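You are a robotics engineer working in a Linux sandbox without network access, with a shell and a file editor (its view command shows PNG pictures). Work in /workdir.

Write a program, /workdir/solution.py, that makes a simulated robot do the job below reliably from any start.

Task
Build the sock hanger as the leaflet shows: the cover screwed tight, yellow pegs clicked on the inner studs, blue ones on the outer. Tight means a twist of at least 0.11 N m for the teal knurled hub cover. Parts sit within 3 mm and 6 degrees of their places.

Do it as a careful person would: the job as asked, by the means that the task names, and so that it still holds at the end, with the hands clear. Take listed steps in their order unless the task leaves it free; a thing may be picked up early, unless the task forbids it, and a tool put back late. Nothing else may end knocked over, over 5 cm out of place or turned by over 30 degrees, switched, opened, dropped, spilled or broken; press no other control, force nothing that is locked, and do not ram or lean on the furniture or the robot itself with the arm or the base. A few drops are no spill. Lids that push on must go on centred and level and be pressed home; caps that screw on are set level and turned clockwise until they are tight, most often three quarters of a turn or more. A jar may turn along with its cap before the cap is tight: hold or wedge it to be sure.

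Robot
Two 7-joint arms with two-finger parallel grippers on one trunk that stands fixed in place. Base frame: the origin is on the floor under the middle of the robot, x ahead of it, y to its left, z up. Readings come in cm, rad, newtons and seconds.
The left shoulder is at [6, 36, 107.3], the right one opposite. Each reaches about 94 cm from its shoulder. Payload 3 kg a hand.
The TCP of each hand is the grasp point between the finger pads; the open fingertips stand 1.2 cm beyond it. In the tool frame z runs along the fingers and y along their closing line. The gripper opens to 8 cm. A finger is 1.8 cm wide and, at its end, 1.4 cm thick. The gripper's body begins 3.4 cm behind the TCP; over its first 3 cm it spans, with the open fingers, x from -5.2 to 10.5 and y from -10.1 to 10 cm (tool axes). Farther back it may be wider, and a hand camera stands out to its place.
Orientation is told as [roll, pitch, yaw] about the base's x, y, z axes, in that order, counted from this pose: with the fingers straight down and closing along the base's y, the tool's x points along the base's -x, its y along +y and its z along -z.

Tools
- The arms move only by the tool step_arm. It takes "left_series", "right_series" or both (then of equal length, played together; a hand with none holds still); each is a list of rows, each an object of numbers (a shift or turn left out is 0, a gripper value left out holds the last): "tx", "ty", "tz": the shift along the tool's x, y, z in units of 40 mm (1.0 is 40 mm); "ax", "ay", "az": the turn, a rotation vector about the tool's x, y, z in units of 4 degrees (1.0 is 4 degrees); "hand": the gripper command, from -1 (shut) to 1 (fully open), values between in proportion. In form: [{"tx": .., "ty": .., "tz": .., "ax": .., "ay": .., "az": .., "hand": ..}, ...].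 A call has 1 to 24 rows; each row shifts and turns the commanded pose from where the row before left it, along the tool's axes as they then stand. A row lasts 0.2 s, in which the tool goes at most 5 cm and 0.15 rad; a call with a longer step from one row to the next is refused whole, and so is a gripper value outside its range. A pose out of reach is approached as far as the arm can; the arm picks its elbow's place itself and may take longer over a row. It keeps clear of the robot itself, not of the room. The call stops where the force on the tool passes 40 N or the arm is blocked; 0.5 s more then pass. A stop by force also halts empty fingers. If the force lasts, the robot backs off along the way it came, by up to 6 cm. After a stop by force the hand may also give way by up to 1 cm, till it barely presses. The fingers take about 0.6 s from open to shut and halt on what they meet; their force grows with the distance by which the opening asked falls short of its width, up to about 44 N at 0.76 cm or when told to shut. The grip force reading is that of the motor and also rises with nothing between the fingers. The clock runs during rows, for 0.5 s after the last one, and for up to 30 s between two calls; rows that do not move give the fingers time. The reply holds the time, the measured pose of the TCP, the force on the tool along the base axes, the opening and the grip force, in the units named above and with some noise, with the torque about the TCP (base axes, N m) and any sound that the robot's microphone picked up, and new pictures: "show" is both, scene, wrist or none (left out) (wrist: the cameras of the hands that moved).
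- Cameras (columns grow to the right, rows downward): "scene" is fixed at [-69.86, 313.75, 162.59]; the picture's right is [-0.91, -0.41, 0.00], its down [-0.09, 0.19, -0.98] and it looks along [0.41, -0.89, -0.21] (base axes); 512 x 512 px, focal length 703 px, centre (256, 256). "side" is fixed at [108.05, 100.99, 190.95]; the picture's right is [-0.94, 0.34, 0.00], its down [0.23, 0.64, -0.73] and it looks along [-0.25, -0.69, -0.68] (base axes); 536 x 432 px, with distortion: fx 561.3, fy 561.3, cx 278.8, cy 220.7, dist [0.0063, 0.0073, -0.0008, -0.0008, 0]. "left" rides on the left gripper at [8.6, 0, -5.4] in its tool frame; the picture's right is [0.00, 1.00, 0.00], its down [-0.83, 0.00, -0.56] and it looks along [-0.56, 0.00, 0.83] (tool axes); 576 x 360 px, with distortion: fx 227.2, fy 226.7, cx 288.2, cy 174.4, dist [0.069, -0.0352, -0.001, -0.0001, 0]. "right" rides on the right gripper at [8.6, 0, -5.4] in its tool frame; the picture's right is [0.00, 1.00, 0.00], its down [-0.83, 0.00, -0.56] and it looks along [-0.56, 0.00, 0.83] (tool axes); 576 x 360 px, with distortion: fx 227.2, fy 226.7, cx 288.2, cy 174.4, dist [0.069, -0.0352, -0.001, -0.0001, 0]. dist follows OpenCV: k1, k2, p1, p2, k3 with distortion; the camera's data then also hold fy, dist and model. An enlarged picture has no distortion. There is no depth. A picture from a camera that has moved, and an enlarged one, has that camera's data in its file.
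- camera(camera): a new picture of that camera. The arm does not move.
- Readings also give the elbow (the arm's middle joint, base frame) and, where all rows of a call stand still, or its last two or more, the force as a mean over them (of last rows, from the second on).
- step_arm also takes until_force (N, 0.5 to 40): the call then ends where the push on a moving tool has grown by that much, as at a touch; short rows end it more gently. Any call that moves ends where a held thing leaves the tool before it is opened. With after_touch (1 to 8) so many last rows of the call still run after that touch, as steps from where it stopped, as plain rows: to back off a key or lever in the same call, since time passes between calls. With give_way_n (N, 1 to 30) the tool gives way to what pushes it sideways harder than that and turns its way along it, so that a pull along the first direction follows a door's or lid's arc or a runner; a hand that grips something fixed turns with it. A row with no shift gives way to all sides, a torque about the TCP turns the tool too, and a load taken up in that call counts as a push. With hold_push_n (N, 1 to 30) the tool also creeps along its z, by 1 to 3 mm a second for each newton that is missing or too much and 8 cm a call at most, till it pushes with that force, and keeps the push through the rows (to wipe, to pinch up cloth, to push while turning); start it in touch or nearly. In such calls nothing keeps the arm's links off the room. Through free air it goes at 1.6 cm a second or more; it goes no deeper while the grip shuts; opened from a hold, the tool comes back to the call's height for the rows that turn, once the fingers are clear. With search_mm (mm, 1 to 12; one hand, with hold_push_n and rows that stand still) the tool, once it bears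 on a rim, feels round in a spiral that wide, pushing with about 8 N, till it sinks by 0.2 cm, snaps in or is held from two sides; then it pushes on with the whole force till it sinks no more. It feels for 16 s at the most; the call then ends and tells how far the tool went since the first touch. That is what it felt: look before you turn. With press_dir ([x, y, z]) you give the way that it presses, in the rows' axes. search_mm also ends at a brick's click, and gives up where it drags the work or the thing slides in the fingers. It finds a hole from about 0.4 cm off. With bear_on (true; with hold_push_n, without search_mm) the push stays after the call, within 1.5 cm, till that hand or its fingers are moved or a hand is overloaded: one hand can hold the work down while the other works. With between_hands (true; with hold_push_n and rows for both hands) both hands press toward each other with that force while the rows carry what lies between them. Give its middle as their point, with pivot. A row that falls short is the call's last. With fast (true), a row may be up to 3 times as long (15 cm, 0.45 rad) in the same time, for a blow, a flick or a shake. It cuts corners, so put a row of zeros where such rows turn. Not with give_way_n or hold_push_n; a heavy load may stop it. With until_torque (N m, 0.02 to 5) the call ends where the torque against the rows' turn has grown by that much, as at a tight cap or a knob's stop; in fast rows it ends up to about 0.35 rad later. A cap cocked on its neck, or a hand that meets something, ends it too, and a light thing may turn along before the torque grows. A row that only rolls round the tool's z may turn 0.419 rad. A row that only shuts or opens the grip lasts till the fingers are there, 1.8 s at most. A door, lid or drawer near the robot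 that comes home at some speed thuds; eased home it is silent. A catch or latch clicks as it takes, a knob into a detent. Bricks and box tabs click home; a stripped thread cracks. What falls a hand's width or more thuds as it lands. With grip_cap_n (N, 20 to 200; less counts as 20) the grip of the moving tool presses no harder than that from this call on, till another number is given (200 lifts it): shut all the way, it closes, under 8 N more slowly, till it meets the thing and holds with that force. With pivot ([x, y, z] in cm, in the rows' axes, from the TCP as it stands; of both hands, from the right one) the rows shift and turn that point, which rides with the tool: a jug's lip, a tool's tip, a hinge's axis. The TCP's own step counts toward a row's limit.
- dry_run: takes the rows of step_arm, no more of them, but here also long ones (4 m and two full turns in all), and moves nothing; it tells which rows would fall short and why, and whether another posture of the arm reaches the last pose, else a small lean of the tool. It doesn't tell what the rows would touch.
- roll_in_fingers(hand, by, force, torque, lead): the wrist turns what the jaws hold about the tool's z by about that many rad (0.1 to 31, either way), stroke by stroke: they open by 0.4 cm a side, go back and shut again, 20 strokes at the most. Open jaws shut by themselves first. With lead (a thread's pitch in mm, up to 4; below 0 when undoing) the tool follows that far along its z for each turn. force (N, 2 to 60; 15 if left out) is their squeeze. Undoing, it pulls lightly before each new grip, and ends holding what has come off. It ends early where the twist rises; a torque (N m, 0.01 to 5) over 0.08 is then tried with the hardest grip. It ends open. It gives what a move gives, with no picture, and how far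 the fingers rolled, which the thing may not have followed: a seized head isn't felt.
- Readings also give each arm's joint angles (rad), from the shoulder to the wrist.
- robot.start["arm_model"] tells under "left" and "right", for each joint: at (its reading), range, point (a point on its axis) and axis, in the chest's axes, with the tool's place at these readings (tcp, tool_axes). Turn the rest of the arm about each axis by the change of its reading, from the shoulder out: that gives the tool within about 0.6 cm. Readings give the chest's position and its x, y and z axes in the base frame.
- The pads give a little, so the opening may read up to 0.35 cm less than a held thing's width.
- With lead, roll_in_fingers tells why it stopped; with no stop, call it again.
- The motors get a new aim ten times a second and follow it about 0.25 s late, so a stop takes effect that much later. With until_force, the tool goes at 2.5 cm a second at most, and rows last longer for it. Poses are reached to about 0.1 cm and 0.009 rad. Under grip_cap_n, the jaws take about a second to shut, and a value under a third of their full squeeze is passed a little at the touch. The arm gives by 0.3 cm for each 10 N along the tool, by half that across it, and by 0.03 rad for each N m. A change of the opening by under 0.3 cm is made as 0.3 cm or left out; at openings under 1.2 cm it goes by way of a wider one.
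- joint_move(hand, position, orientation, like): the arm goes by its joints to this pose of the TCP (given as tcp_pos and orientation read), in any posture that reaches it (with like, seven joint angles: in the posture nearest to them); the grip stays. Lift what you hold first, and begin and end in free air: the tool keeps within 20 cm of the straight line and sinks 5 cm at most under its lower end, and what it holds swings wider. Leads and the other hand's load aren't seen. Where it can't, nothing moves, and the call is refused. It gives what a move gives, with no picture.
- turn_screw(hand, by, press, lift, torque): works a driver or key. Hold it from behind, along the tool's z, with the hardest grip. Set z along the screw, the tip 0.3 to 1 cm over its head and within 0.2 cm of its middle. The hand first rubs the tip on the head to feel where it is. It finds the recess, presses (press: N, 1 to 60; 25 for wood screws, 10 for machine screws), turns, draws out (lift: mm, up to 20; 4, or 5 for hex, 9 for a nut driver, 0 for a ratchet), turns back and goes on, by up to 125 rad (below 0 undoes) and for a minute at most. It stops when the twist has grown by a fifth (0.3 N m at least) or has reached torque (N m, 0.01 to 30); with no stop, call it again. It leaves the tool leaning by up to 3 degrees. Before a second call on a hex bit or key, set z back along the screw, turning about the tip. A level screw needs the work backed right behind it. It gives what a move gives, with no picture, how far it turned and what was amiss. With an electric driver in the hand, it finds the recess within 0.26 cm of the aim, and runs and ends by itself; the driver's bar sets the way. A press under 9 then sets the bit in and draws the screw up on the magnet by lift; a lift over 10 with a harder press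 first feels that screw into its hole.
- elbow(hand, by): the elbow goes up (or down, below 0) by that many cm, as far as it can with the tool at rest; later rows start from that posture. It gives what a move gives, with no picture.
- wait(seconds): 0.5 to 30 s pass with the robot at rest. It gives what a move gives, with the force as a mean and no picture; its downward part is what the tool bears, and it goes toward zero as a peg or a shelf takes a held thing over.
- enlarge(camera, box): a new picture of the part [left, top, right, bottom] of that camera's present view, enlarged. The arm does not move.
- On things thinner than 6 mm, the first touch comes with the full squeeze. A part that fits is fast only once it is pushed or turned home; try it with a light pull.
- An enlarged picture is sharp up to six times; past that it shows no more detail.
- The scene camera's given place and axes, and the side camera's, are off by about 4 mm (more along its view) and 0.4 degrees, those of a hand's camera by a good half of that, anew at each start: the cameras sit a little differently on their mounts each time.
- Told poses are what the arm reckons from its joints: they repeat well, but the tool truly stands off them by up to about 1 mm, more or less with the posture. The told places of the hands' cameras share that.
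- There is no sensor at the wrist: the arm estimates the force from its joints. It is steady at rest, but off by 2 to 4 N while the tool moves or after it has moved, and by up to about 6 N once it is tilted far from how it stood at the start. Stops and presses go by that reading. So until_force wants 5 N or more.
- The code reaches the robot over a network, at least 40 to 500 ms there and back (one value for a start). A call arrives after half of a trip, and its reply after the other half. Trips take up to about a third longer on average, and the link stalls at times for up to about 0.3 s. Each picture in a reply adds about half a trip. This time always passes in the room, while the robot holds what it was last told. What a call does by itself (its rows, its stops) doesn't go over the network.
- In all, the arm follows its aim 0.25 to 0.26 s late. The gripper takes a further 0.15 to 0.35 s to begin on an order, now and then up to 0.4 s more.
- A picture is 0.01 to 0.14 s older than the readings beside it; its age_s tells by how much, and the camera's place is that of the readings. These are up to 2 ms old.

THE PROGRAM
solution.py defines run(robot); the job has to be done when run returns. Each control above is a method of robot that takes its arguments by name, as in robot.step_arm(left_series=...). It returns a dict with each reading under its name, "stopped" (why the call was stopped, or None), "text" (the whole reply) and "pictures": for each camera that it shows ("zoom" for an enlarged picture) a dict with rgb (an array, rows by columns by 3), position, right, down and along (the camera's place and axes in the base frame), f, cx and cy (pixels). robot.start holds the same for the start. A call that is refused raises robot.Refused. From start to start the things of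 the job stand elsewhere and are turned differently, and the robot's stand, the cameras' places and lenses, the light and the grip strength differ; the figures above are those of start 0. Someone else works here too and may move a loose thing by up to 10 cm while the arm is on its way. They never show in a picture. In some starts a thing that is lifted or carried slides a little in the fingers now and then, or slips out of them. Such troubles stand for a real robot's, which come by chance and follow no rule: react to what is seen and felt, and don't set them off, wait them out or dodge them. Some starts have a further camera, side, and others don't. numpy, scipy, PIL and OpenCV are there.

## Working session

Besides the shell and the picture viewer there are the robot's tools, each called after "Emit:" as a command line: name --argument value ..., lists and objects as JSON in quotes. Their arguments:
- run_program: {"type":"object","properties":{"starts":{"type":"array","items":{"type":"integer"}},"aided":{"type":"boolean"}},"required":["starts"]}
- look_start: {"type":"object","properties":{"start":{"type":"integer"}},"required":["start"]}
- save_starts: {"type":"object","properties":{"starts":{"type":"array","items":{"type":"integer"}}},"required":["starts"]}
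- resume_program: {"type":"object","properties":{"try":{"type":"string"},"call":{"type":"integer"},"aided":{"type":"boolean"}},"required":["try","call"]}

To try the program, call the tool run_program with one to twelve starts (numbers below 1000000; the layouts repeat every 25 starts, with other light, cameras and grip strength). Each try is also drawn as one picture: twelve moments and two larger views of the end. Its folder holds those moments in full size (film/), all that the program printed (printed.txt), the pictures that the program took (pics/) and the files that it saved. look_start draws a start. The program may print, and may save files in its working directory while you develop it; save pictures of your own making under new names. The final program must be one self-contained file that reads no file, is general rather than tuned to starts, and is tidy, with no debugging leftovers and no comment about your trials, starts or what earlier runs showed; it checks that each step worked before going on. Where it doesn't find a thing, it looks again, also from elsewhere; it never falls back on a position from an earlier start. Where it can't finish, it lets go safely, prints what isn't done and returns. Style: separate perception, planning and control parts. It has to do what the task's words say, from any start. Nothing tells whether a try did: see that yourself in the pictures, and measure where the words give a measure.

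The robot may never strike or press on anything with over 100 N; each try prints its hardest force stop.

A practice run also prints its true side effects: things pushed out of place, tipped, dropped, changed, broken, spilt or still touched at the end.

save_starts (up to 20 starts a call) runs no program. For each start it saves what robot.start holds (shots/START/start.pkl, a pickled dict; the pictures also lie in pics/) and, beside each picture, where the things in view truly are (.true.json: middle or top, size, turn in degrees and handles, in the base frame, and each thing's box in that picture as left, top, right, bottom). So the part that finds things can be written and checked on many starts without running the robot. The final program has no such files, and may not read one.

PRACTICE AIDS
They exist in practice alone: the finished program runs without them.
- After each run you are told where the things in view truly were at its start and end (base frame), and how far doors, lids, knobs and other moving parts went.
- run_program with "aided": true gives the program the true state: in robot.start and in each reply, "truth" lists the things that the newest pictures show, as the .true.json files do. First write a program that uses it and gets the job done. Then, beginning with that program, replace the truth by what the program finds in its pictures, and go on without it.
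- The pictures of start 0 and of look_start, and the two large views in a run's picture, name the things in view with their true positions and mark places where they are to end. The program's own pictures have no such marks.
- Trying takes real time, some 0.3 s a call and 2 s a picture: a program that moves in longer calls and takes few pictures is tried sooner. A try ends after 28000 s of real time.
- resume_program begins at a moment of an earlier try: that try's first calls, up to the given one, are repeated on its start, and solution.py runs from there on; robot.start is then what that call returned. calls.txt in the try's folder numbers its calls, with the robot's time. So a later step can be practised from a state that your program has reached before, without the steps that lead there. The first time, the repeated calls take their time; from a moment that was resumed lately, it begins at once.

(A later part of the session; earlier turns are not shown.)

```bash
cd /workdir && cat src/40_survey.py src/42_bench.py
```

```text
HUES = {"wood": (12, 34, 0.5), "yellow": (36, 62, 0.5), "teal": (168, 203, 0.25), "blue": (208, 245, 0.4)}

# Maps of the table top: rows run along x, columns along y.
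MAP_CORNER, MAP_CELL, MAP_SIZE = np.array([42.0, -62.0]), 0.2, (320, 620)
MAP_POINTS = MAP_CORNER + MAP_CELL * np.indices(MAP_SIZE).transpose(1, 2, 0)


def map_value(layer, points):
    cells = np.clip(((points[..., :2] - MAP_CORNER) / MAP_CELL).round().astype(int), 0, np.array(MAP_SIZE) - 1)
    return layer[cells[..., 0], cells[..., 1]]


def map_paint(layer, outline, value):
    cv2.fillConvexPoly(layer, ((outline - MAP_CORNER) / MAP_CELL).round().astype(np.int32)[:, ::-1], value)


def map_level(z, stride=1):
    points = MAP_POINTS[::stride, ::stride]
    return np.dstack([points, np.full(points.shape[:2], z)])


def map_peak(layer):
    return MAP_POINTS[np.unravel_index(layer.argmax(), layer.shape)]


def map_disc(diameter):
    return cv2.getStructuringElement(cv2.MORPH_ELLIPSE, (int(diameter / MAP_CELL) | 1,) * 2)


def map_blobs(mask):
    """The points of each connected patch, the largest first."""
    count, labels = cv2.connectedComponents(mask.astype(np.uint8))
    return sorted((MAP_POINTS[labels == k] for k in range(1, count)), key=len, reverse=True)


def silhouette(view, things, margin):
    """The pixels that (shape, pose) pairs cover, widened by `margin` pixels."""
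    mask = np.zeros(view.rgb.shape[:2], np.uint8)
    for shape, pose in things:
        for piece in shape.pieces:
            points = apply(pose, piece)
            points = points[view.local(points)[:, 2] > 0.5]
            if len(points) > 2:
                cv2.fillConvexPoly(mask, cv2.convexHull(view.project(points).round().astype(np.int32)), 1)
    return cv2.dilate(mask, np.ones((2 * margin + 1,) * 2, np.uint8)) > 0


def colour_layers(view):
    """Pictures of where each of the parts' colours shows, balanced on the grey of the table."""
    rgb = 255 * view.light ** (1 / GAMMA)
    pale = np.ptp(rgb, axis=2) < 0.3 * rgb.max(2)
    grey = np.median(rgb[pale & (rgb.max(2) > 35)], axis=0) if pale.mean() > 0.1 else np.full(3, 90.0)
    hue, saturation, value = cv2.split(cv2.cvtColor((rgb / grey).astype(np.float32), cv2.COLOR_RGB2HSV))
    layers = {name: (hue > low) & (hue < high) & (saturation > least) & (value > 0.15)
              for name, (low, high, least) in HUES.items()}
    layers["grey"] = (saturation < 0.13) & (value > 0.4)
    layers["white"] = np.log(np.clip((rgb / grey).min(2), 0.6, 4.0))
    layers["open"] = ~silhouette(view, view.blockers, 6)
    return {name: layer.astype(np.float32) for name, layer in layers.items()}


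def pale_layer(layers, scale):
    """Where something as narrow as an arm is lighter than its surroundings; `scale` is in pixels per cm."""
    kernel = np.ones((int(3.4 * scale) | 1,) * 2, np.uint8)
    return (cv2.morphologyEx(layers["white"], cv2.MORPH_TOPHAT, kernel) > 0.25).astype(np.float32)


class Evidence:
    """What pictures say for and against a part of one kind at any point, the known things set apart."""

    def __init__(self, views, layers, kind, known, spot):
        self.views, self.depths = views, []
        alike = [thing for thing in known if COLOURS[thing.kind] == COLOURS[kind]]
        others = [thing for thing in known if thing not in alike and thing.kind != "board"]
        for view, layer in zip(views, layers):
            shown = layer[COLOURS[kind]] > 0.5
            margin = math.ceil(0.3 * view.focal[0] / np.linalg.norm(view.position - spot))
            inside, outside = (cv2.distanceTransform(mask.astype(np.uint8), cv2.DIST_L2, 5) for mask in (shown, ~shown))
            moot = silhouette(view, placed(alike), margin) | (silhouette(view, placed(others), 1) & ~shown)
            self.depths.append((inside - outside) * (layer["open"] * ~moot))

    def at(self, points):
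        """Summed over the pictures: how deep (cm) each of an (n, m) array of points lies within the part's colour."""
        total = 0.0
        for view, depth in zip(self.views, self.depths):
            cm = view.sample(view.project(points), depth) * view.local(points)[..., 2] / view.focal[0]
            total = total + np.clip(cm, -0.5, 0.45) * view.covers(points)
        return total


class Survey:
    """Pictures from above, merged into maps of the table top."""

    def __init__(self, views, table=None):
        self.views = views
        self.layers = [colour_layers(view) for view in views]
        self.table = self.measure_table() if table is None else table
        for view, layers in zip(views, self.layers):
            layers["pale"] = pale_layer(layers, view.focal[0] / (view.position[2] - self.table))
        self.top = self.find_top()
        self.backdrop = self.find_backdrop()
        inside = np.zeros(MAP_SIZE, np.uint8)
        map_paint(inside, self.top + (-6, 0), 1)
        self.field = (inside > 0) & (self.backdrop == 0)

    def stack(self, name, z, stride=1):
        """One layer of every picture laid on the level z, and where each picture shows that level."""
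        points = map_level(z, stride)
        values, seen = [], []
        for view, layers in zip(self.views, self.layers):
            pixels = view.project(points)
            values.append(view.sample(pixels, layers[name]))
            seen.append(view.sample(pixels, layers["open"]) * view.covers(points))
        return np.array(values), np.array(seen, np.float32)

    def merged(self, name, height):
        """The layer at a height over the table; pictures from straight above count most."""
        values, seen = self.stack(name, self.table + height)
        for weight, view in zip(seen, self.views):
            slant = ((MAP_POINTS - view.position[:2]) ** 2).sum(2) / (view.position[2] - self.table) ** 2
            weight /= (1 + slant) ** 4
        return (values * seen).sum(0) / (seen.sum(0) + 1e-6)

    def share(self, name, bodies):
        """For each row of points the share that shows the colour, over all pictures that hold it."""
        shown, seen = 0.0, 1e-6
        for view, layers in zip(self.views, self.layers):
            pixels = view.project(bodies)
            weight = view.sample(pixels, layers["open"]) * view.covers(bodies)
            shown, seen = shown + (view.sample(pixels, layers[name]) * weight).sum(1), seen + weight.sum(1)
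        return shown / seen

    def nearest_views(self, point, count=2):
        views = [view for view in self.views if view.covers(point, 30)]
        return sorted(views, key=lambda view: np.linalg.norm(view.position - point))[:count]

    def measure_table(self):
        """The level at which the teal parts of all pictures fall on each other."""
        def agreement(z):
            values, seen = self.stack("teal", z + 0.7, stride=2)
            shared = (values * seen).sum(0)
            return (shared ** 2 - ((values * seen) ** 2).sum(0)).sum() / ((shared * (seen.sum(0) - 1)).sum() + 1)

        coarse = max(np.arange(62.0, 88.0), key=agreement)
        return max(coarse + np.arange(-0.8, 0.9, 0.2), key=agreement)

    def find_top(self):
        """The outline of the table top: its near edge, and as far as its grey goes to both sides."""
        grey = self.merged("grey", 0)
        ys = np.arange(-45.0, 45.0, 0.5)

        def contrast(edge):
            line = np.stack([edge[0] + edge[1] * ys, ys], 1)
            return sum(np.sign(d) * map_value(grey, line + (d, 0)).mean() for d in (-2.0, -1.0, -0.3, 0.3, 1.0, 2.0))

        x, slope = max(itertools.product(np.arange(45.0, 66.0, 0.2), np.arange(-0.12, 0.121, 0.01)), key=contrast)
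        rows = (MAP_POINTS[:, 0, 0] > x + 3) & (MAP_POINTS[:, 0, 0] < x + 25)
        ys = MAP_POINTS[0, grey[rows].mean(0) > 0.6, 1]
        far = MAP_POINTS[-1, 0, 0]
        return hull_of([(x + slope * y + ahead, y) for y in (ys.min(), ys.max()) for ahead in (0, far - x)])

    def find_backdrop(self):
        """Heights of what stands along the far side, the leaflet above all, taken as a steep ramp."""
        other = (self.merged("white", 0) > 0.4) | (self.merged("yellow", 0) > 0.5)
        other = cv2.morphologyEx(other.astype(np.uint8), cv2.MORPH_OPEN, map_disc(2.6))
        mask = np.zeros(MAP_SIZE, np.uint8)
        for points in map_blobs(other):
            if points[:, 0].max() > MAP_POINTS[-1, 0, 0] - 3:
                map_paint(mask, hull_of(np.vstack([points, points + (20, 0)])), 1)
        return np.minimum(1.5 * MAP_CELL * cv2.distanceTransform(mask, cv2.DIST_L2, 5), 30)

    def teal(self):
        return (self.merged("teal", 0.6) * self.field).astype(np.float32)

    def hub(self):
        """The pose of the teal disc that has a hook, or None."""
        teal = cv2.GaussianBlur(self.teal(), (0, 0), 1.0)
        discs = cv2.filter2D(teal, -1, map_disc(2 * HUB_RADIUS) / map_disc(2 * HUB_RADIUS).sum(dtype=np.float32))
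        inner = discs > 0.8 * cv2.dilate(discs, map_disc(8.0))
        centres = MAP_POINTS[::2, ::2][(inner & (discs > 0.45))[::2, ::2]]
        line = np.vstack([np.linspace(a, b, 2 + int(math.dist(a, b)))[1:] for a, b in zip(HOOK_LINE, HOOK_LINE[1:])])
        side = np.cross(np.gradient(line, axis=0), UP)
        side *= 1.1 / np.linalg.norm(side, axis=1, keepdims=True)
        best = (0.25, None)
        for yaw in np.radians(np.arange(0, 360, 2.0)) if len(centres) else ():
            on, left, right = (map_value(teal, centres[:, None] + apply(flat_frame(0, 0, 0, yaw), points)[:, :2])
                               for points in (line, line + side, line - side))
            score = (on - np.maximum(left, right)).mean(1) * map_value(discs, centres)
            if score.max() > best[0]:
                best = (score.max(), flat_frame(*centres[score.argmax()], self.table, yaw))
        return best[1]

    def cover(self, hub):
        """The pose that the loose cover has if it lies flat; it is taken to lie on the hub if no other teal shows."""
        teal = self.teal()
        disc = map_disc(2 * COVER_RADIUS) / map_disc(2 * COVER_RADIUS).sum(dtype=np.float32)
        beside = teal * (np.linalg.norm(MAP_POINTS - hub[:2, 3], axis=2) > HUB_RADIUS + 0.5)
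        whole, extra = (cv2.filter2D(layer, -1, disc) for layer in (teal, beside))
        centre = map_peak(whole + 0.5 * extra - (extra < 0.08) * (1 + 0.02 * np.linalg.norm(MAP_POINTS - hub[:2, 3], axis=2))
                          - (whole < 0.6) * 2)
        pose = flat_frame(*centre, self.table, 0)
        return fit_pose(COVER, pose, self.nearest_views(pose[:3, 3]), ROUND).pose

    def bars(self, count, spared=()):
        """Up to `count` white bars of an arm's size, as arm poses; `spared` outlines are left out."""
        white = self.merged("white", 1.2)
        ridge = np.clip(cv2.morphologyEx(white, cv2.MORPH_TOPHAT, map_disc(3.4)) / 0.45, 0, 1).astype(np.float32)
        ridge *= self.field
        for outline in spared:
            map_paint(ridge, outline, 0)
        offsets = (np.indices((75, 75)).transpose(1, 2, 0) - 37) * MAP_CELL
        angles = np.radians(np.arange(0, 180, 3.0))
        scores = []
        for angle in angles:
            along, across = np.abs(offsets @ heading(angle)), np.abs(offsets @ heading(angle + math.pi / 2))
            core, flank = (along < 6.9) & (across < 0.6), (along < 6.9) & (across > 1.1) & (across < 1.7)
            scores.append(cv2.filter2D(ridge, -1, (core / core.sum() - 0.7 * flank / flank.sum()).astype(np.float32)))
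        scores, bars = np.array(scores), []
        while scores.max() > 0.45 and len(bars) < count:
            k, *cell = np.unravel_index(scores.argmax(), scores.shape)
            middle, angle = MAP_POINTS[tuple(cell)], angles[k]
            offset = MAP_POINTS - middle
            taken = (np.abs(offset @ heading(angle)) < 9) & (np.abs(offset @ heading(angle + math.pi / 2)) < 1.2)
            for j in np.flatnonzero(np.abs(wrap(angles - angle, math.pi)) < 0.35):
                scores[j][taken] = 0
            if depth_in(self.top, middle) > -1:
                bars.append(self.arm_on_bar(white, middle, angle))
        return bars

    def arm_on_bar(self, white, middle, angle):
        """The arm's pose, its hole being the darker of the bar's two ends."""
        poses = [flat_frame(*middle, self.table, angle + turn) @ frame((-ARM_MIDDLE, 0, 0)) for turn in (0, math.pi)]
        pose = fit_pose(ARM, poses[0], self.nearest_views(np.append(middle, self.table)), basis=frame((ARM_MIDDLE, 0, 0))).pose
        poses = [pose, pose @ flat_frame(2 * ARM_MIDDLE, 0, 0, math.pi)]
        hole = [(x, y, 0) for x in (-0.2, 0, 0.2) for y in (-0.15, 0.15)]
        return min(poses, key=lambda pose: map_value(white, apply(pose, hole)).mean())

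    def board(self):
        """The pose of the wooden board that the pegs stand on, or None."""
        values, seen = self.stack("wood", self.table + BOARD_TOP)
        wood = cv2.morphologyEx(((values * seen).max(0) > 0.6).astype(np.uint8), cv2.MORPH_OPEN, map_disc(0.8))
        for points in map_blobs(cv2.morphologyEx(wood * self.field, cv2.MORPH_CLOSE, map_disc(2.4))):
            centre, size, angle = cv2.minAreaRect(points.astype(np.float32))
            if min(size) > 1.5 * BOARD_HALF[1] and max(size) < 2.6 * BOARD_HALF[0]:
                pose = flat_frame(*centre, self.table, math.radians(angle + 90 * (size[0] < size[1])))
                return fit_pose(BOARD, pose, self.nearest_views(pose[:3, 3]), stages=(0.6,) + STAGES).pose
        return None

    def showing(self, thing):
        """The share of an arm, a peg or the cover that shows its colour at or close to its place."""
        if thing.kind == "arm":
            body = grid(np.arange(0.8, ARM_END, 1.0), (-0.2, 0.2), [0.9])
        elif thing.kind == "cover":
            body = ring(COVER_RADIUS - 0.5, 0.2)
        else:
            body = grid((-0.45, 0.45), (-0.3, 0.3), (2.4, 3.0, 4.2, 5.0, 5.8))
        shifts = grid(np.arange(-0.6, 0.7, 0.2), np.arange(-0.6, 0.7, 0.2), [0.0])
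        return self.share(COLOURS[thing.kind], shifts[:, None] + apply(thing.pose, body)).max()

    def standing_peg(self, pose):
        """The peg that stands near this pose, or None."""
        peg = max((Thing(colour, pose) for colour in STUDS), key=self.showing)
        return peg if self.showing(peg) > 0.68 else None

    def patches(self, colour, count, known):
        """Up to `count` places on the table where a peg's colour shows that the known things do not account for."""
        evidence = Evidence(self.views, self.layers, colour, known, np.append(self.views[0].position[:2], self.table))
        score = np.max([evidence.at(map_level(self.table + z, 2)) for z in (0.7, 1.4, 2.2, 3.0, 4.4)], axis=0)
        score = cv2.GaussianBlur(np.maximum(score, 0) * self.field[::2, ::2], (0, 0), 1.0)
        points, poses = MAP_POINTS[::2, ::2], []
        while score.max() > 0.15 and len(poses) < count:
            near = np.linalg.norm(points - points[np.unravel_index(score.argmax(), score.shape)], axis=2) < PEG_TOP - 1
            poses.append(flat_frame(*np.average(points[near], axis=0, weights=score[near]), self.table, 0))
            score[near] = 0
        return poses


class Scan:
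    """Close pictures from several sides of a part that may lie anyhow."""

    def __init__(self, views, hunch, known, table):
        self.views, self.hunch, self.known, self.table = views, hunch, known, table
        self.blockers = placed(thing for thing in known if thing.kind != "board"
                               and np.linalg.norm(thing.middle - hunch.middle) < 18)

    def spine(self):
        """The line of the part's length that lies deepest within its colour in all pictures, as a frame."""
        spot = np.append(self.hunch.middle[:2], self.table)
        layers = [colour_layers(view) for view in self.views]
        for view, layer in zip(self.views, layers):
            layer["pale"] = pale_layer(layer, view.scale(spot))
        evidence = Evidence(self.views, layers, self.hunch.kind, self.known, spot)
        line = np.linspace(-1, 1, 11)[:, None] * (SPINES[self.hunch.kind][1] - 0.5, 0, 0)
        pitches = (0, 0.1, 0.2, 0.3) if self.hunch.kind == "arm" else (0, 0.15, 0.3, 0.5, 0.8, 1.2, math.pi / 2)
        centres = spot + grid(np.arange(-3.6, 3.7, 0.3), np.arange(-3.6, 3.7, 0.3), np.arange(0.6, 5.0, 0.3))
        centres = centres[np.argsort(-evidence.at(centres[:, None] + line[3:8] * 0.2).mean(1))[:250]]
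        best = (-np.inf, None)
        for yaw, pitch in itertools.product(np.radians(np.arange(0, 360, 4)), pitches):
            axes = rotation((0, 0, yaw)) @ rotation((0, pitch, 0))
            points = centres[:, None] + line @ axes.T
            score = evidence.at(points).mean(1) - np.maximum(self.table + 0.35 - points[:, -1, 2], 0)
            if score.max() > best[0]:
                best = (score.max(), frame(centres[score.argmax()], axes))
        return best[1]

    def fit_long_part(self):
        """Tries both ways round and every roll about the spine."""
        shape, own, spine = self.hunch.shape, SPINES[self.hunch.kind][0], self.spine()
        rolls = np.radians(np.arange(-90, 91, 30) if self.hunch.kind == "arm" else np.arange(0, 180, 45))
        sigma = (0.6, 0.4, 0.4, 0.3, 0.1, 0.1)
        for turn, roll in itertools.product((0, math.pi), rolls):
            pose = spine @ flat_frame(0, 0, 0, turn) @ roll_frame(roll) @ inverse(own)
            pose = search_pose(shape, pose, self.views, (0.6, 0.6, 0.6, 0, 0, 0), 0.2, self.blockers, own)
            pose = fit_pose(shape, pose, self.views, sigma, (0.35, 0.25, 0.15), self.blockers, own).pose
            pose = search_pose(shape, pose, self.views, (1.5, 0.2, 0.2, 0, 0, 0), 0.15, self.blockers, own)
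            yield fit_pose(shape, pose, self.views, sigma, STAGES[1:], self.blockers, own)

    def fit_cover(self):
        """Tries the heights at which it can lie."""
        for height in (0.0, 0.5, 1.0, 1.5, 2.0):
            pose = flat_frame(*self.hunch.pose[:2, 3], self.table + height, 0)
            pose = search_pose(COVER, pose, self.views, (2.4, 2.4, 0, 0, 0, 0), 0.3, self.blockers)
            yield fit_pose(COVER, pose, self.views, (1, 1, 1, 0.2, 0.2, 0), (0.6, 0.45) + STAGES, self.blockers)

    def fit(self):
        """The fit that the pictures confirm best."""
        return max(self.fit_cover() if self.hunch.kind == "cover" else self.fit_long_part(), key=lambda fit: fit.support)
class Bench:
    """What is known to be on the table, and which places of the hanger are filled.

    `loose` parts have known poses; `hunches` have been glimpsed, but how they lie is yet to be found out.
    """

    def __init__(self):
        self.table = self.top = self.backdrop = self.hub = self.board = self.site = None
        self.loose, self.hunches = [], []
        self.filled = set()
        self.skews = [0.0] * SPOKES

    def seat(self, kind, spoke=0):
        return self.hub.pose @ seat_frame(kind, spoke, self.skews[spoke])

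    def vacant(self, kind):
        return [k for k in range(1 if kind == "cover" else SPOKES) if (kind, k) not in self.filled]

    def supply(self, kind):
        return [thing for thing in self.loose if thing.kind == kind]

    def missing(self, kind):
        return len(self.vacant(kind)) - len(self.supply(kind))

    def astray(self, thing):
        """Whether an arm or a peg lies so that it cannot be fitted straight away."""
        return thing.kind != "cover" and not thing.upright or thing.kind == "arm" and thing.pose[2, 3] > self.table + 0.25

    def strays(self):
        return sorted(filter(self.astray, self.loose), key=lambda thing: -thing.middle[2])

    def fitted(self):
        return [Thing(kind, self.seat(kind, spoke)) for kind, spoke in sorted(self.filled)]

    def hanger(self):
        return [self.hub] + self.fitted()

    def others(self, without=None):
        """Everything but the hanger."""
        return [thing for thing in self.loose + self.hunches + [self.board] if thing not in (None, without)]

    def things(self, without=None):
        """Everything, less one loose thing or, given the hub, less the hanger."""
        return self.others(without) + ([] if without is self.hub else self.hanger())

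    def blockers(self, target):
        """The things that may hide a part of the target."""
        return placed(thing for thing in self.hanger() + self.loose if 0.6 < np.linalg.norm(thing.middle - target.middle) < 16)

    def relevel(self, table):
        """Takes a better measure of the table's height."""
        for thing in self.others():
            thing.pose = shifted(thing.pose, z=table - self.table)
        self.table = table

    def admit(self, thing):
        """Takes in a part that has been examined: as fitted if it sits in a vacant place, else as loose."""
        height = (thing.pose[2, 3] if thing.upright else thing.corners[:, 2].min()) - self.table
        if thing.upright:
            thing.pose = flat_frame(*thing.pose[:3, 3], yaw_of(thing.pose))
        if height < 0.2:
            thing.pose = shifted(thing.pose, z=-height)
        for spoke in self.vacant(thing.kind) if thing.upright else ():
            off = inverse(self.seat(thing.kind, spoke)) @ thing.pose
            if (math.hypot(*off[:2, 3]) < 0.6 and abs(off[2, 3]) < (0.85 if thing.kind == "cover" else 0.3)
                    and (thing.kind != "arm" or abs(yaw_of(off)) < 0.1)):
                return self.filled.add((thing.kind, spoke))
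        self.loose.append(thing)

    def read(self, survey, untouched):
        """Takes over what a survey shows, and tells whether that is all; `untouched` parts are taken to lie flat."""
        pose = survey.hub()
        if pose is None:
            return False
        kept = [thing for thing in self.loose if not untouched and survey.showing(thing) > 0.68]
        self.top, self.backdrop, self.loose, self.hunches = survey.top, survey.backdrop, [], []
        self.read_hub(survey, pose)
        self.read_board(survey)
        self.loose += [thing for thing in kept if all(math.dist(thing.middle, peg.middle) > 1.2 for peg in self.loose)]
        self.filled -= {(kind, spoke) for kind, spoke in self.filled if (kind != "arm" or self.vacant("cover"))
                        and survey.showing(Thing(kind, self.seat(kind, spoke))) < 0.3}
        spared = [thing.outline for thing in self.things() if thing.kind == "arm"]
        flat = [Thing("arm", pose) for pose in survey.bars(self.missing("arm"), spared)]
        if self.missing("cover"):
            flat.append(Thing("cover", survey.cover(self.hub.pose)))
        (self.loose if untouched else self.hunches).extend(flat)
        for colour in filter(self.missing, STUDS):
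            self.hunches += [Thing(colour, pose) for pose in survey.patches(colour, self.missing(colour) + 1, self.things())]
        return all(sum(thing.kind == kind for thing in self.hunches) >= self.missing(kind) for kind in ("arm", *STUDS))

    def read_hub(self, survey, pose):
        self.hub = Thing("hub", pose)
        views = survey.nearest_views(self.hub.middle, 4)
        if self.table is None:
            self.site = pose = fit_pose(HUB, pose, views, (1, 1, 1, 0, 0, 0.02), (0.6, 0.45) + STAGES).pose
            self.table = survey.table = pose[2, 3]
        self.hub.pose = fit_pose(HUB_OUTLINE, pose, [view.tints() for view in views], (1, 1, 0, 0, 0, 0.1),
                                 (0.45,) + STAGES, placed(self.fitted())).pose

    def read_board(self, survey):
        pose = survey.board()
        self.board = None if pose is None else Thing("board", pose)
        if self.board:
            self.loose += filter(None, (survey.standing_peg(pose @ frame(pin)) for pin in BOARD_PINS))

    def read_cover(self, view):
        """The cover on its post, from a close picture; the hub is put under it. None if it is not there."""
        pegs = placed(thing for thing in self.fitted() if thing.kind in STUDS)
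        start = shifted(frame(self.hub.pose[:3, 3]), z=(ARM_SIDE + THREAD_START) / 2)
        start = search_pose(COVER, start, [view], (0.9, 0.9, 0.3, 0, 0, 0), 0.15, pegs)
        fit = fit_pose(COVER, start, [view], (0.3, 0.3, 0.4, 0.005, 0.005, 0), blockers=pegs)
        if fit.support < 0.5:
            return None
        self.hub.pose = flat_frame(*fit.pose[:2, 3], self.hub.pose[2, 3], yaw_of(self.hub.pose))
        return Thing("cover", frame(fit.pose[:3, 3]))

    def read_hanger(self, view):
        """Finds the hub's turn by its hook, and the skews of its arms, in a picture of the whole; tells whether all show."""
        hub, tints = self.hub, [view.tints()]
        hub.pose = search_pose(HUB_OUTLINE, hub.pose, tints, (0, 0, 0, 0, 0, math.pi), 0.2, placed(self.fitted()), lever=11)
        fit = fit_pose(HUB_OUTLINE, hub.pose, tints, (0.1, 0.1, 0, 0, 0, 0.1), blockers=placed(self.fitted()))
        hub.pose, supports = fit.pose, [fit.support]
        for spoke in range(SPOKES):
            arm = Thing("arm", hub.pose @ spoke_frame(spoke))
            start = search_pose(ARM, arm.pose, [view], (0, 0, 0, 0, 0, 0.08), 0.2, self.blockers(arm), lever=ARM_END)
            fit = fit_pose(ARM, start, [view], (0.04, 0.04, 0, 0, 0, 0.05), blockers=self.blockers(arm))
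            self.skews[spoke] = wrap(yaw_of(fit.pose) - yaw_of(arm.pose))
            supports.append(fit.support)
        return min(supports) > 0.4
```

```bash
cd /workdir && cat src/45_plan.py
```

```text
# ============================================================================
# Planning
# ============================================================================

FINGERS_DOWN = np.diag([-1.0, 1.0, -1.0])
CAMERA_IN_TOOL = frame((8.6, 0, -5.4), np.array([[0, 1, 0], [-0.8267, 0, -0.5626], [-0.5626, 0, 0.8267]]).T)
ALL_ROUND = np.radians(np.arange(0, 360, 15))
ARM_HOLD, KNOB_HOLD, PEG_HOLD = 3.3, 2.0, 4.7


def tool_pose(position, yaw, lean=0.0):
    """Fingers down, the camera on the side opposite to `yaw`; a lean lifts the camera's side."""
    return frame(position, rotation((0, 0, yaw)) @ rotation((0, lean, 0)) @ FINGERS_DOWN)


def tool_angles(pose):
    """The yaw and the lean of a tool pose."""
    yaw = math.atan2(-pose[0, 1], pose[1, 1])
    return yaw, math.atan2(-heading(yaw) @ pose[:2, 2], -pose[2, 2])


def vantage(point, yaw, lean, distance):
    """The tool pose from which the camera looks straight at a point."""
    camera = tool_pose((0, 0, 0), yaw, lean) @ CAMERA_IN_TOOL
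    return tool_pose(point - apply(camera, (0, 0, distance)), yaw, lean)


class Reach:
    """Where one arm can put its tool."""

    def __init__(self, shoulder):
        self.shoulder = shoulder
        self.sign = math.copysign(1.0, shoulder[1])

    def bearing(self, position):
        return math.atan2(position[1] - self.shoulder[1], position[0] - self.shoulder[0])

    def middle_yaw(self, position):
        """The tool's yaw at which the last joint stands in the middle of its range."""
        return self.bearing(position) - 0.785 * self.sign

    def wrist_turn(self, pose):
        return wrap(tool_angles(pose)[0] - self.middle_yaw(pose[:3, 3]))

    def slack(self, pose):
        """How many cm are left before the arm is stretched."""
        flange = pose[:3, 3] - 20.7 * pose[:3, 2] - self.shoulder
        along = flange @ pose[:3, 2]
        return 71.9 - math.hypot(math.sqrt(max(flange @ flange - along ** 2, 0.0)) - 8.8, along)

    def strain(self, pose):
        """A cost that grows toward the arm's limits and is infinite beyond them."""
        slack, turn, (yaw, lean) = self.slack(pose), abs(self.wrist_turn(pose)), tool_angles(pose)
        steepest = 1.4 if abs(wrap(yaw - self.bearing(pose[:3, 3]))) < 1.9 else 0.75
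        if slack < 0.9 or turn > 2.72 or not -0.6 < lean < steepest or abs(pose[2, 1]) > 0.4:
            return math.inf
        return 0.4 * max(3.5 - slack, 0) + 2 * max(turn - 2.4, 0)

    def drawn_in(self, pose, slack=1.5):
        """The pose, moved toward the shoulder as far as it takes to reach it."""
        toward = self.shoulder[:2] - pose[:2, 3]
        for _ in range(200):
            if self.slack(pose) >= slack:
                break
            pose = shifted(pose, *(0.2 * toward / np.linalg.norm(toward)))
        return pose

    def path(self, start, goal, step):
        """Poses from start to goal, turning the wrist the way that its range allows."""
        (yaw0, lean0), (yaw1, lean1) = tool_angles(start), tool_angles(goal)
        turn = self.wrist_turn(goal) - self.wrist_turn(start) + self.middle_yaw(goal[:3, 3]) - self.middle_yaw(start[:3, 3])
        rolls = [rotvec(tool_pose(p[:3, 3], *tool_angles(p))[:3, :3].T @ p[:3, :3]) for p in (start, goal)]
        shift = goal[:3, 3] - start[:3, 3]
        angle = math.hypot(turn, lean1 - lean0) + np.linalg.norm(rolls[1] - rolls[0])
        count = max(1, math.ceil(np.linalg.norm(shift) / step), math.ceil(angle / min(0.14, 0.06 * step)))
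        slack = min(self.slack(start), self.slack(goal), 1.8) - 0.3
        while True:
            poses = [self.drawn_in(tool_pose(start[:3, 3] + t * shift, yaw0 + t * turn, lean0 + t * (lean1 - lean0))
                                   @ frame(axes=rotation(rolls[0] + t * (rolls[1] - rolls[0]))), slack)
                     for t in np.arange(1, count + 1) / count]
            if all(gap(a, b)[0] < 4.9 for a, b in zip([start] + poses, poses)):
                return poses
            count += 2


class Terrain:
    """The heights of the table and of some things on it, each widened by a margin."""

    def __init__(self, bench, things, margin):
        pieces = []
        for thing in things:
            if thing.upright:
                pieces += [(points[:, 2].max(), points) for points in (apply(thing.pose, p) for p in thing.shape.pieces)]
                continue
            for points in (apply(thing.pose, skin) for skin in thing.shape.skins):
                levels = np.linspace(points[:, 2].min(), points[:, 2].max(), 6)
                pieces += [(high, points[points[:, 2] >= low]) for low, high in zip(levels, levels[1:])]
        heights = np.zeros(MAP_SIZE, np.float32)
        for top, points in sorted(pieces, key=lambda piece: piece[0]):
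            map_paint(heights, hull_of(points), float(top - bench.table))
        self.table = bench.table
        self.heights = cv2.dilate(np.maximum(heights, bench.backdrop), map_disc(2 * margin + 0.1))

    def clearance(self, points):
        return float((points[:, 2] - self.table - map_value(self.heights, points)).min())

    def admits(self, tool, opening):
        """Whether the gripper has room at this pose."""
        return self.clearance(apply(tool, gripper_cloud(opening))) > 0.1

    def bare(self, points):
        return not map_value(self.heights, points).any()

    def elbow_room(self):
        """A map of the distance to the nearest thing."""
        return MAP_CELL * cv2.distanceTransform((self.heights == 0).astype(np.uint8), cv2.DIST_L2, 5)


class Grip:
    """A way to hold a part: the tool's pose in the part's frame, the jaws' opening before and their width on it.

    `release` is the pose in which the part is let go, seen from the one in which it comes to rest.
    """

    def __init__(self, pose, opening, width, cost=0.0, release=np.eye(4)):
        self.pose, self.opening, self.width, self.cost, self.release = pose, opening, width, cost, release

    def at_start(self, thing):
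        return thing.squared @ self.pose

    def at_goal(self, goal):
        return goal @ self.release @ self.pose


def tip_height(lean):
    """How far the TCP stands above the lowest corner of the fingertips."""
    return FINGERTIP * math.cos(lean) + FINGER_HALF * abs(math.sin(lean))


def by_corner(point, yaw, lean, side):
    """The tool's pose that puts a corner of the fingertips at a point: the camera's side (1) or the other (-1)."""
    return tool_pose(point - apply(tool_pose((0, 0, 0), yaw, lean), (side * FINGER_HALF, 0, FINGERTIP)), yaw, lean)


def side_grip(along=ARM_HOLD, yaw=0.0, lean=0.0, cost=0.0, opening=2.4):
    return Grip(tool_pose((along, 0, 0.55 + tip_height(lean)), yaw, lean), opening, 1.33, cost)


def stud_grip(yaw, lean):
    corner = np.append(0.45 * heading(yaw) + (STUDS["yellow"], 0), ARM_SIDE + 0.12)
    return Grip(by_corner(corner, yaw, lean, -1), 2.2, 0.5, 3 + 6 * lean)


def righting_grip(side):
    """The inner stud of an arm that lies on its side; let go nearly upright, the arm tips onto its foot."""
    corner, edge = np.array([STUDS["yellow"], -0.15 * side, ARM_SIDE + 0.12]), frame((0, -0.68 * side, 0))
    return Grip(by_corner(corner, side * math.pi / 2, 1.42, -1), 2.2, 0.5, 2, edge @ roll_frame(0.45 * side) @ inverse(edge))


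def raising_grip(yaw, lean):
    """The head of a lying peg, taken so that the tool stays over the table when the peg is stood up."""
    corner = np.append(-0.37 * heading(yaw), 5.05)
    return Grip(by_corner(corner, yaw, lean, 1), *((2.8, 1.6) if abs(math.sin(yaw)) > 0.5 else (2.5, 1.2)), 2 * lean)


def lying_grip(spine, quarter, place, yaw, lean, opening, width, cost):
    """A grip from above on a long part that is rolled by so many quarter turns; `place` is seen from its middle."""
    tool = tool_pose((*place, tip_height(lean) - 0.35), yaw, lean)
    return Grip(spine @ roll_frame(quarter * math.pi / 2) @ tool, opening, width, cost + 5 * lean)


def knob_grip(yaw, lean=0.0):
    return Grip(tool_pose((0, 0, KNOB_HOLD + 0.5 * abs(lean)), yaw, lean), 4.6, 3.08, 8 * abs(lean))


LEANS, BOTH_WAYS, CROSSWISE = (0.0, 0.2, 0.4), (0.0, math.pi), (math.pi / 2, -math.pi / 2)
PEG_GRIPS = [Grip(tool_pose((0, 0, PEG_HOLD), yaw, lean), 2.7, 1.65, 8 * abs(lean))
             for yaw in CROSSWISE for lean in np.arange(-0.3, 0.51, 0.05)]
PEG_GRIPS += [Grip(tool_pose((0, 0, PEG_HOLD), yaw), 2.3, 1.14, 2.0) for yaw in BOTH_WAYS]
FIT_GRIPS = {"arm": [side_grip()], "cover": [knob_grip(yaw) for yaw in ALL_ROUND], "yellow": PEG_GRIPS, "blue": PEG_GRIPS}
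UPENDING_GRIPS = dict.fromkeys(STUDS, [raising_grip(yaw, lean) for yaw in BOTH_WAYS + CROSSWISE for lean in (1.2, 1.3)])
UPENDING_GRIPS["arm"] = [righting_grip(side) for side in (1, -1)]
CARRY_GRIPS = {
    "hub": [Grip(tool_pose((0, 0, 1.75 + tip_height(lean)), yaw, lean), 2.6, 0.72, 8 * lean)
            for yaw in ALL_ROUND for lean in (0.0, 0.1, 0.2, 0.3, 0.4)],
    "cover": [knob_grip(yaw, lean) for yaw in ALL_ROUND for lean in (0.0, 0.15, 0.3, 0.45)],
    "arm": UPENDING_GRIPS["arm"]
    + [side_grip(along, yaw, lean, abs(along - ARM_MIDDLE) / 4 + 5 * lean)
       for along in (ARM_MIDDLE, 3.3, 8.6, 1.0, 11.0) for yaw in BOTH_WAYS for lean in LEANS]
    + [stud_grip(yaw, lean) for yaw in ALL_ROUND for lean in np.arange(0.1, 0.75, 0.07)]
    + [lying_grip(ARM_SPINE, quarter, (along, 0), yaw, lean, 2.4, 1.25, abs(along) / 4)
       for quarter in (1, 3) for along in (-2.3, 1.6, 3.6, -4.8) for yaw in BOTH_WAYS for lean in LEANS],
}
CARRY_GRIPS.update(dict.fromkeys(STUDS, (
    PEG_GRIPS + UPENDING_GRIPS["blue"]
    + [Grip(tool_pose((0, 0, PEG_HOLD + 0.3), yaw, lean), 2.3, 1.14, 2 + 8 * lean) for yaw in BOTH_WAYS for lean in (0.2, 0.4)]
    + [lying_grip(PEG_SPINE, quarter, (along, 0), yaw, lean, width + 1.2, width, cost)
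       for quarter in range(4) for along, width, cost in ((1.2, 1.2 if quarter % 2 else 1.6, 0), (-2.9, 1.25, 1))
       for yaw in BOTH_WAYS for lean in LEANS]
    + [lying_grip(PEG_SPINE, quarter, (0, across), yaw, lean, 7.8, PEG_TOP - 0.05, 2 + abs(across))
       for quarter in range(4) for across in (0, 0.45, -0.45) for yaw in CROSSWISE for lean in LEANS])))
# The knob of the screwed-on cover, held so that the gripper's body lies between two spokes and
# the camera rides above the pegs.
HANGER_GRIPS = [Grip(tool_pose((0, 0, ARM_SIDE + 2.2), k * math.pi / 3, 0.13), 4.6, 3.08) for k in range(SPOKES)]
STRAIGHTENING_GRIPS = [side_grip(along, yaw, lean, abs(along - 8.6) + 5 * lean, 3.4)
                       for along in (8.6, 3.6) for yaw in BOTH_WAYS for lean in LEANS]


class Transfer:
    """A plan: this hand takes that thing by this grip and brings it to the goal."""

    def __init__(self, cost, hand, thing, grip, goal, spoke):
        self.cost, self.hand, self.thing, self.grip, self.goal, self.spoke = cost, hand, thing, grip, goal, spoke


def approaches(hands, thing, grips, terrain):
    """The hands and grips that can take a thing from above, each with the tool's pose."""
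    for hand, grip in itertools.product(hands, grips):
        tool = grip.at_start(thing)
        if tool[2, 2] < -0.7 and hand.reach.strain(tool) < math.inf and terrain.admits(tool, grip.opening):
            yield hand, grip, tool


def plan_transfer(hands, thing, grips, goals, at_start, at_goal):
    """The cheapest way to bring a thing to one of the goals, given as (pose, cost, spoke); None if there is none."""
    options = []
    for hand, grip, start in approaches(hands, thing, grips, at_start):
        turn = hand.reach.wrist_turn(start)
        cost = grip.cost + hand.misgivings[grip] + hand.reach.strain(start) + 0.1 * abs(turn - hand.reach.wrist_turn(hand.pose))
        for goal, extra, spoke in goals:
            end = grip.at_goal(goal)
            total = cost + extra + hand.reach.strain(end)
            if total < math.inf:
                options.append(Transfer(total + 0.15 * abs(hand.reach.wrist_turn(end) - turn), hand, thing, grip, goal, spoke))
    options.sort(key=lambda option: option.cost)
    return next((option for option in options if at_goal.admits(option.grip.at_goal(option.goal), option.grip.opening)), None)


def cheapest(plans):
    return min(filter(None, plans), key=lambda plan: plan.cost, default=None)


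def distance_to(thing, point):
    return -depth_in(thing.outline, point)


def plan_fitting(bench, hand, thing):
    """How to bring a loose part to a vacant place of the hanger, or None."""
    if bench.astray(thing):
        return None
    goals = []
    around = Terrain(bench, bench.others(thing), 0.6)
    for spoke in bench.vacant(thing.kind):
        seat = bench.seat(thing.kind, spoke)
        if thing.kind == "cover":
            goals += [(seat @ flat_frame(0, 0, 0, yaw), 0.0, spoke) for yaw in ALL_ROUND[::3]]
        elif thing.kind == "arm" and around.bare(apply(seat, ARM.cloud)):
            goals.append((seat, 0.05 * distance_to(thing, bench.hub.middle), spoke))
        elif thing.kind in STUDS and depth_in(bench.top, seat[:2, 3]) > 1.0 and around.bare(apply(seat, ring(0.8, 0))):
            goals += [(seat @ flat_frame(0, 0, 0, yaw), 0.0, spoke) for yaw in BOTH_WAYS]
    at_start = Terrain(bench, bench.things(thing), 0.2)
    at_goal = at_start if thing.kind in STUDS else around
    return plan_transfer([hand], thing, FIT_GRIPS[thing.kind], goals, at_start, at_goal)


def lies(thing):
    """The ways to put a thing down, each with the grips that are to take it next: upright, or else as it lies."""
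    yield frame(-apply(inverse(thing.pose), thing.middle) * (1, 1, 0)), FIT_GRIPS[thing.kind]
    if thing.kind in SPINES and thing.squared[2, 2] < 0.5:
        own = SPINES[thing.kind][0]
        spine = thing.squared @ own
        pose = roll_frame(math.atan2(spine[2, 1], spine[2, 2])) @ inverse(own)
        yield shifted(pose, z=-apply(pose, thing.shape.corners)[:, 2].min()), UPENDING_GRIPS[thing.kind]


def free_spots(bench, thing, lie, hand, grips):
    """Places, as goals, where a thing is out of the way and the hand can take it again by one of these grips."""
    around = Terrain(bench, bench.things(thing), 1.0)
    shunned = [(pose[:3, 3], STAR_RADIUS + 2.5) for pose in (bench.site, bench.hub.pose)]
    shunned += [(other.middle, 12.0) for other in bench.strays() + bench.hunches if other is not thing]
    centres, radii = np.array([centre[:2] for centre, _ in shunned]), np.array([radius for _, radius in shunned])
    places = [(0.1 * math.dist(place, thing.middle[:2]) + 0.5 * max(10 - depth_in(bench.top, place), 0), place)
              for place in grid(np.arange(56.0, 84.0, 3.0), np.arange(-54.0, 55.0, 3.0))]
    for cost, place in sorted(places, key=lambda item: item[0]):
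        for yaw in ALL_ROUND[::24 if thing.kind == "cover" else 3]:
            there = Thing(thing.kind, flat_frame(*place, bench.table, yaw) @ lie)
            points = footprint([there])
            if ((np.linalg.norm(points[:, None, :2] - centres, axis=2) > radii).all() and around.bare(points)
                    and min(depth_in(bench.top, point) for point in hull_of(points)) > 2.5
                    and any(hand.reach.strain(tool) < 0.3 for _, _, tool in approaches([hand], there, grips, around))):
                yield there.pose, cost, None


def plan_aside(bench, hands, fitter, thing, grips):
    """How to lay a loose thing where it is out of the way and the fitting hand can take it; None if there is no way."""
    terrain = Terrain(bench, bench.things(thing), 0.2)
    if any(approaches(hands, thing, grips, terrain)):
        for lie, next_grips in lies(thing):
            spots = list(itertools.islice(free_spots(bench, thing, lie, fitter, next_grips), 200 if bench.astray(thing) else 60))
            plan = plan_transfer(hands, thing, grips, spots, terrain, terrain)
            if plan:
                return plan
    return None


def hindrances(bench, hands, thing):
    """The fewest things that have to give way before a part can be taken; the hub stands for the whole hanger."""
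    movable = {other: Terrain(bench, [other], 0.2) for other in bench.loose
               if other is not thing and math.dist(other.middle, thing.middle) < 22}
    movable[bench.hub] = Terrain(bench, bench.hanger(), 0.2)
    fixed = Terrain(bench, filter(None, [bench.board]), 0.2)
    options = [[other for other, terrain in movable.items() if not terrain.admits(tool, grip.opening)]
               for _, grip, tool in approaches(hands, thing, CARRY_GRIPS[thing.kind], fixed)]
    return min(options, key=lambda option: len(option) + 1.5 * (bench.hub in option), default=[])


def site_cost(bench, left, right, pose, room):
    """How ill a pose of the hub suits the work that is left; `room` maps the distance to what must stay."""
    centre = pose[:3, 3]
    spare, inside = map_value(room, centre) - STAR_RADIUS, depth_in(bench.top, centre)
    if spare < 0.7 or inside < 9:
        return math.inf
    knob = tool_pose(centre + (ARM_SIDE + KNOB_HOLD) * UP, right.middle_yaw(centre))
    cost = 2 * max(2.5 - spare, 0) + 0.5 * max(STAR_RADIUS - 1 - inside, 0) + 3 * right.strain(knob)
    cost += sum(left.strain(pose @ spoke_frame(k) @ FIT_GRIPS["arm"][0].pose) for k in bench.vacant("arm"))
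    return cost


def standing_room(bench):
    """The distance to the things that are not to be moved out of the way."""
    return Terrain(bench, filter(None, [bench.board]), 0).elbow_room()


def hanger_points(bench, pose):
    """Points all over the hanger if its hub were at this pose."""
    return apply(pose @ inverse(bench.hub.pose), footprint(bench.hanger()))


def plan_site(bench, left, right):
    """The pose of the hub at which both hands can work on the hanger and it has room to turn, or None."""
    room = standing_room(bench)
    around = Terrain(bench, bench.others(), 1.0)
    now = bench.hub.pose
    sites = []
    for x, y in itertools.product(np.arange(60.0, 73.0), np.arange(-8.0, 20.0)):
        crowd = sum(np.clip(STAR_RADIUS + 1 - distance_to(thing, (x, y)), 0, 12) * (0.04 if thing.kind == "arm" else 0.2)
                    for thing in bench.loose)
        poses = [flat_frame(x, y, now[2, 3], yaw) for yaw in np.radians(np.arange(0, 60, 5))]
        costs = [site_cost(bench, left, right, pose, room) for pose in poses]
        if min(costs) < math.inf:
            sites.append((min(costs) + crowd + 0.02 * math.dist((x, y), now[:2, 3]), poses[int(np.argmin(costs))]))
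    options = []
    for cost, site in sorted(sites, key=lambda site: site[0])[:30]:
        for k in range(SPOKES):
            pose = site @ flat_frame(0, 0, 0, k * math.pi / 3)
            points = hanger_points(bench, pose)
            overhang = max(-min(depth_in(bench.top, p) for p in hull_of(points)), 0)
            turn = abs(wrap(yaw_of(pose) - yaw_of(now)))
            options.append((cost + site_cost(bench, left, right, pose, room) + 0.3 * turn + 0.2 * overhang
                            + 3 * (not around.bare(points)), pose))
    cost, pose = min(options, key=lambda option: option[0], default=(math.inf, None))
    return pose if cost < math.inf else None


def plan_shelters(bench, thing):
    """Poses of the hub, as goals, at which the hanger leaves room to take a part."""
    room, now = Terrain(bench, bench.others(), 0).elbow_room(), bench.hub.pose
    return [(flat_frame(*place, now[2, 3], yaw_of(now)), 0.1 * math.dist(place, now[:2, 3]), None)
            for place in grid(np.arange(60.0, 77.0, 2.0), np.arange(-10.0, 42.0, 2.0))
            if map_value(room, place) > STAR_RADIUS + 1.3 and depth_in(bench.top, place) > 13
            and distance_to(thing, place) > STAR_RADIUS + 8]


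def plan_turn(bench, hand, kind):
    """The pose to which to turn the hanger so that many vacant studs of a kind come within reach, or None."""
    def easy(seat):
        tools = [seat @ tool_pose((0, 0, PEG_HOLD), yaw) for yaw in CROSSWISE]
        return depth_in(bench.top, seat[:2, 3]) > 2 and min(map(hand.reach.strain, tools)) < 0.3

    def merit(pose):
        counts = {colour: sum(easy(pose @ seat_frame(colour, k)) for k in bench.vacant(colour)) for colour in STUDS}
        return 10 * counts[kind] + sum(counts.values()) - 0.2 * gap(bench.hub.pose, pose)[1]

    around = Terrain(bench, bench.loose, 0.8)
    poses = [bench.hub.pose @ flat_frame(0, 0, 0, angle) for angle in np.radians(np.arange(-175, 180, 10)) if abs(angle) > 0.2]
    for pose in sorted((pose for pose in poses if around.bare(hanger_points(bench, pose))), key=merit, reverse=True):
        turned = copy.copy(bench)
        turned.hub = Thing("hub", pose)
        plan = cheapest(plan_fitting(turned, hand, thing) for thing in bench.supply(kind))
        if plan and hand.reach.strain(plan.grip.at_goal(plan.goal)) < 0.6 and depth_in(bench.top, plan.goal[:2, 3]) > 2:
            return pose
    return None


def plan_route(reach, start, goal, points, terrain):
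    """Waypoints up, across and down that keep the tool's points above the terrain."""
    level = max(pose[2, 3] + 0.9 - terrain.clearance(apply(pose, points)) for pose in [start] + reach.path(start, goal, 1.2))
    route = [shifted(pose, z=level - pose[2, 3]) for pose in (start, goal) if level > pose[2, 3] + 0.05]
    return route + [goal]
```

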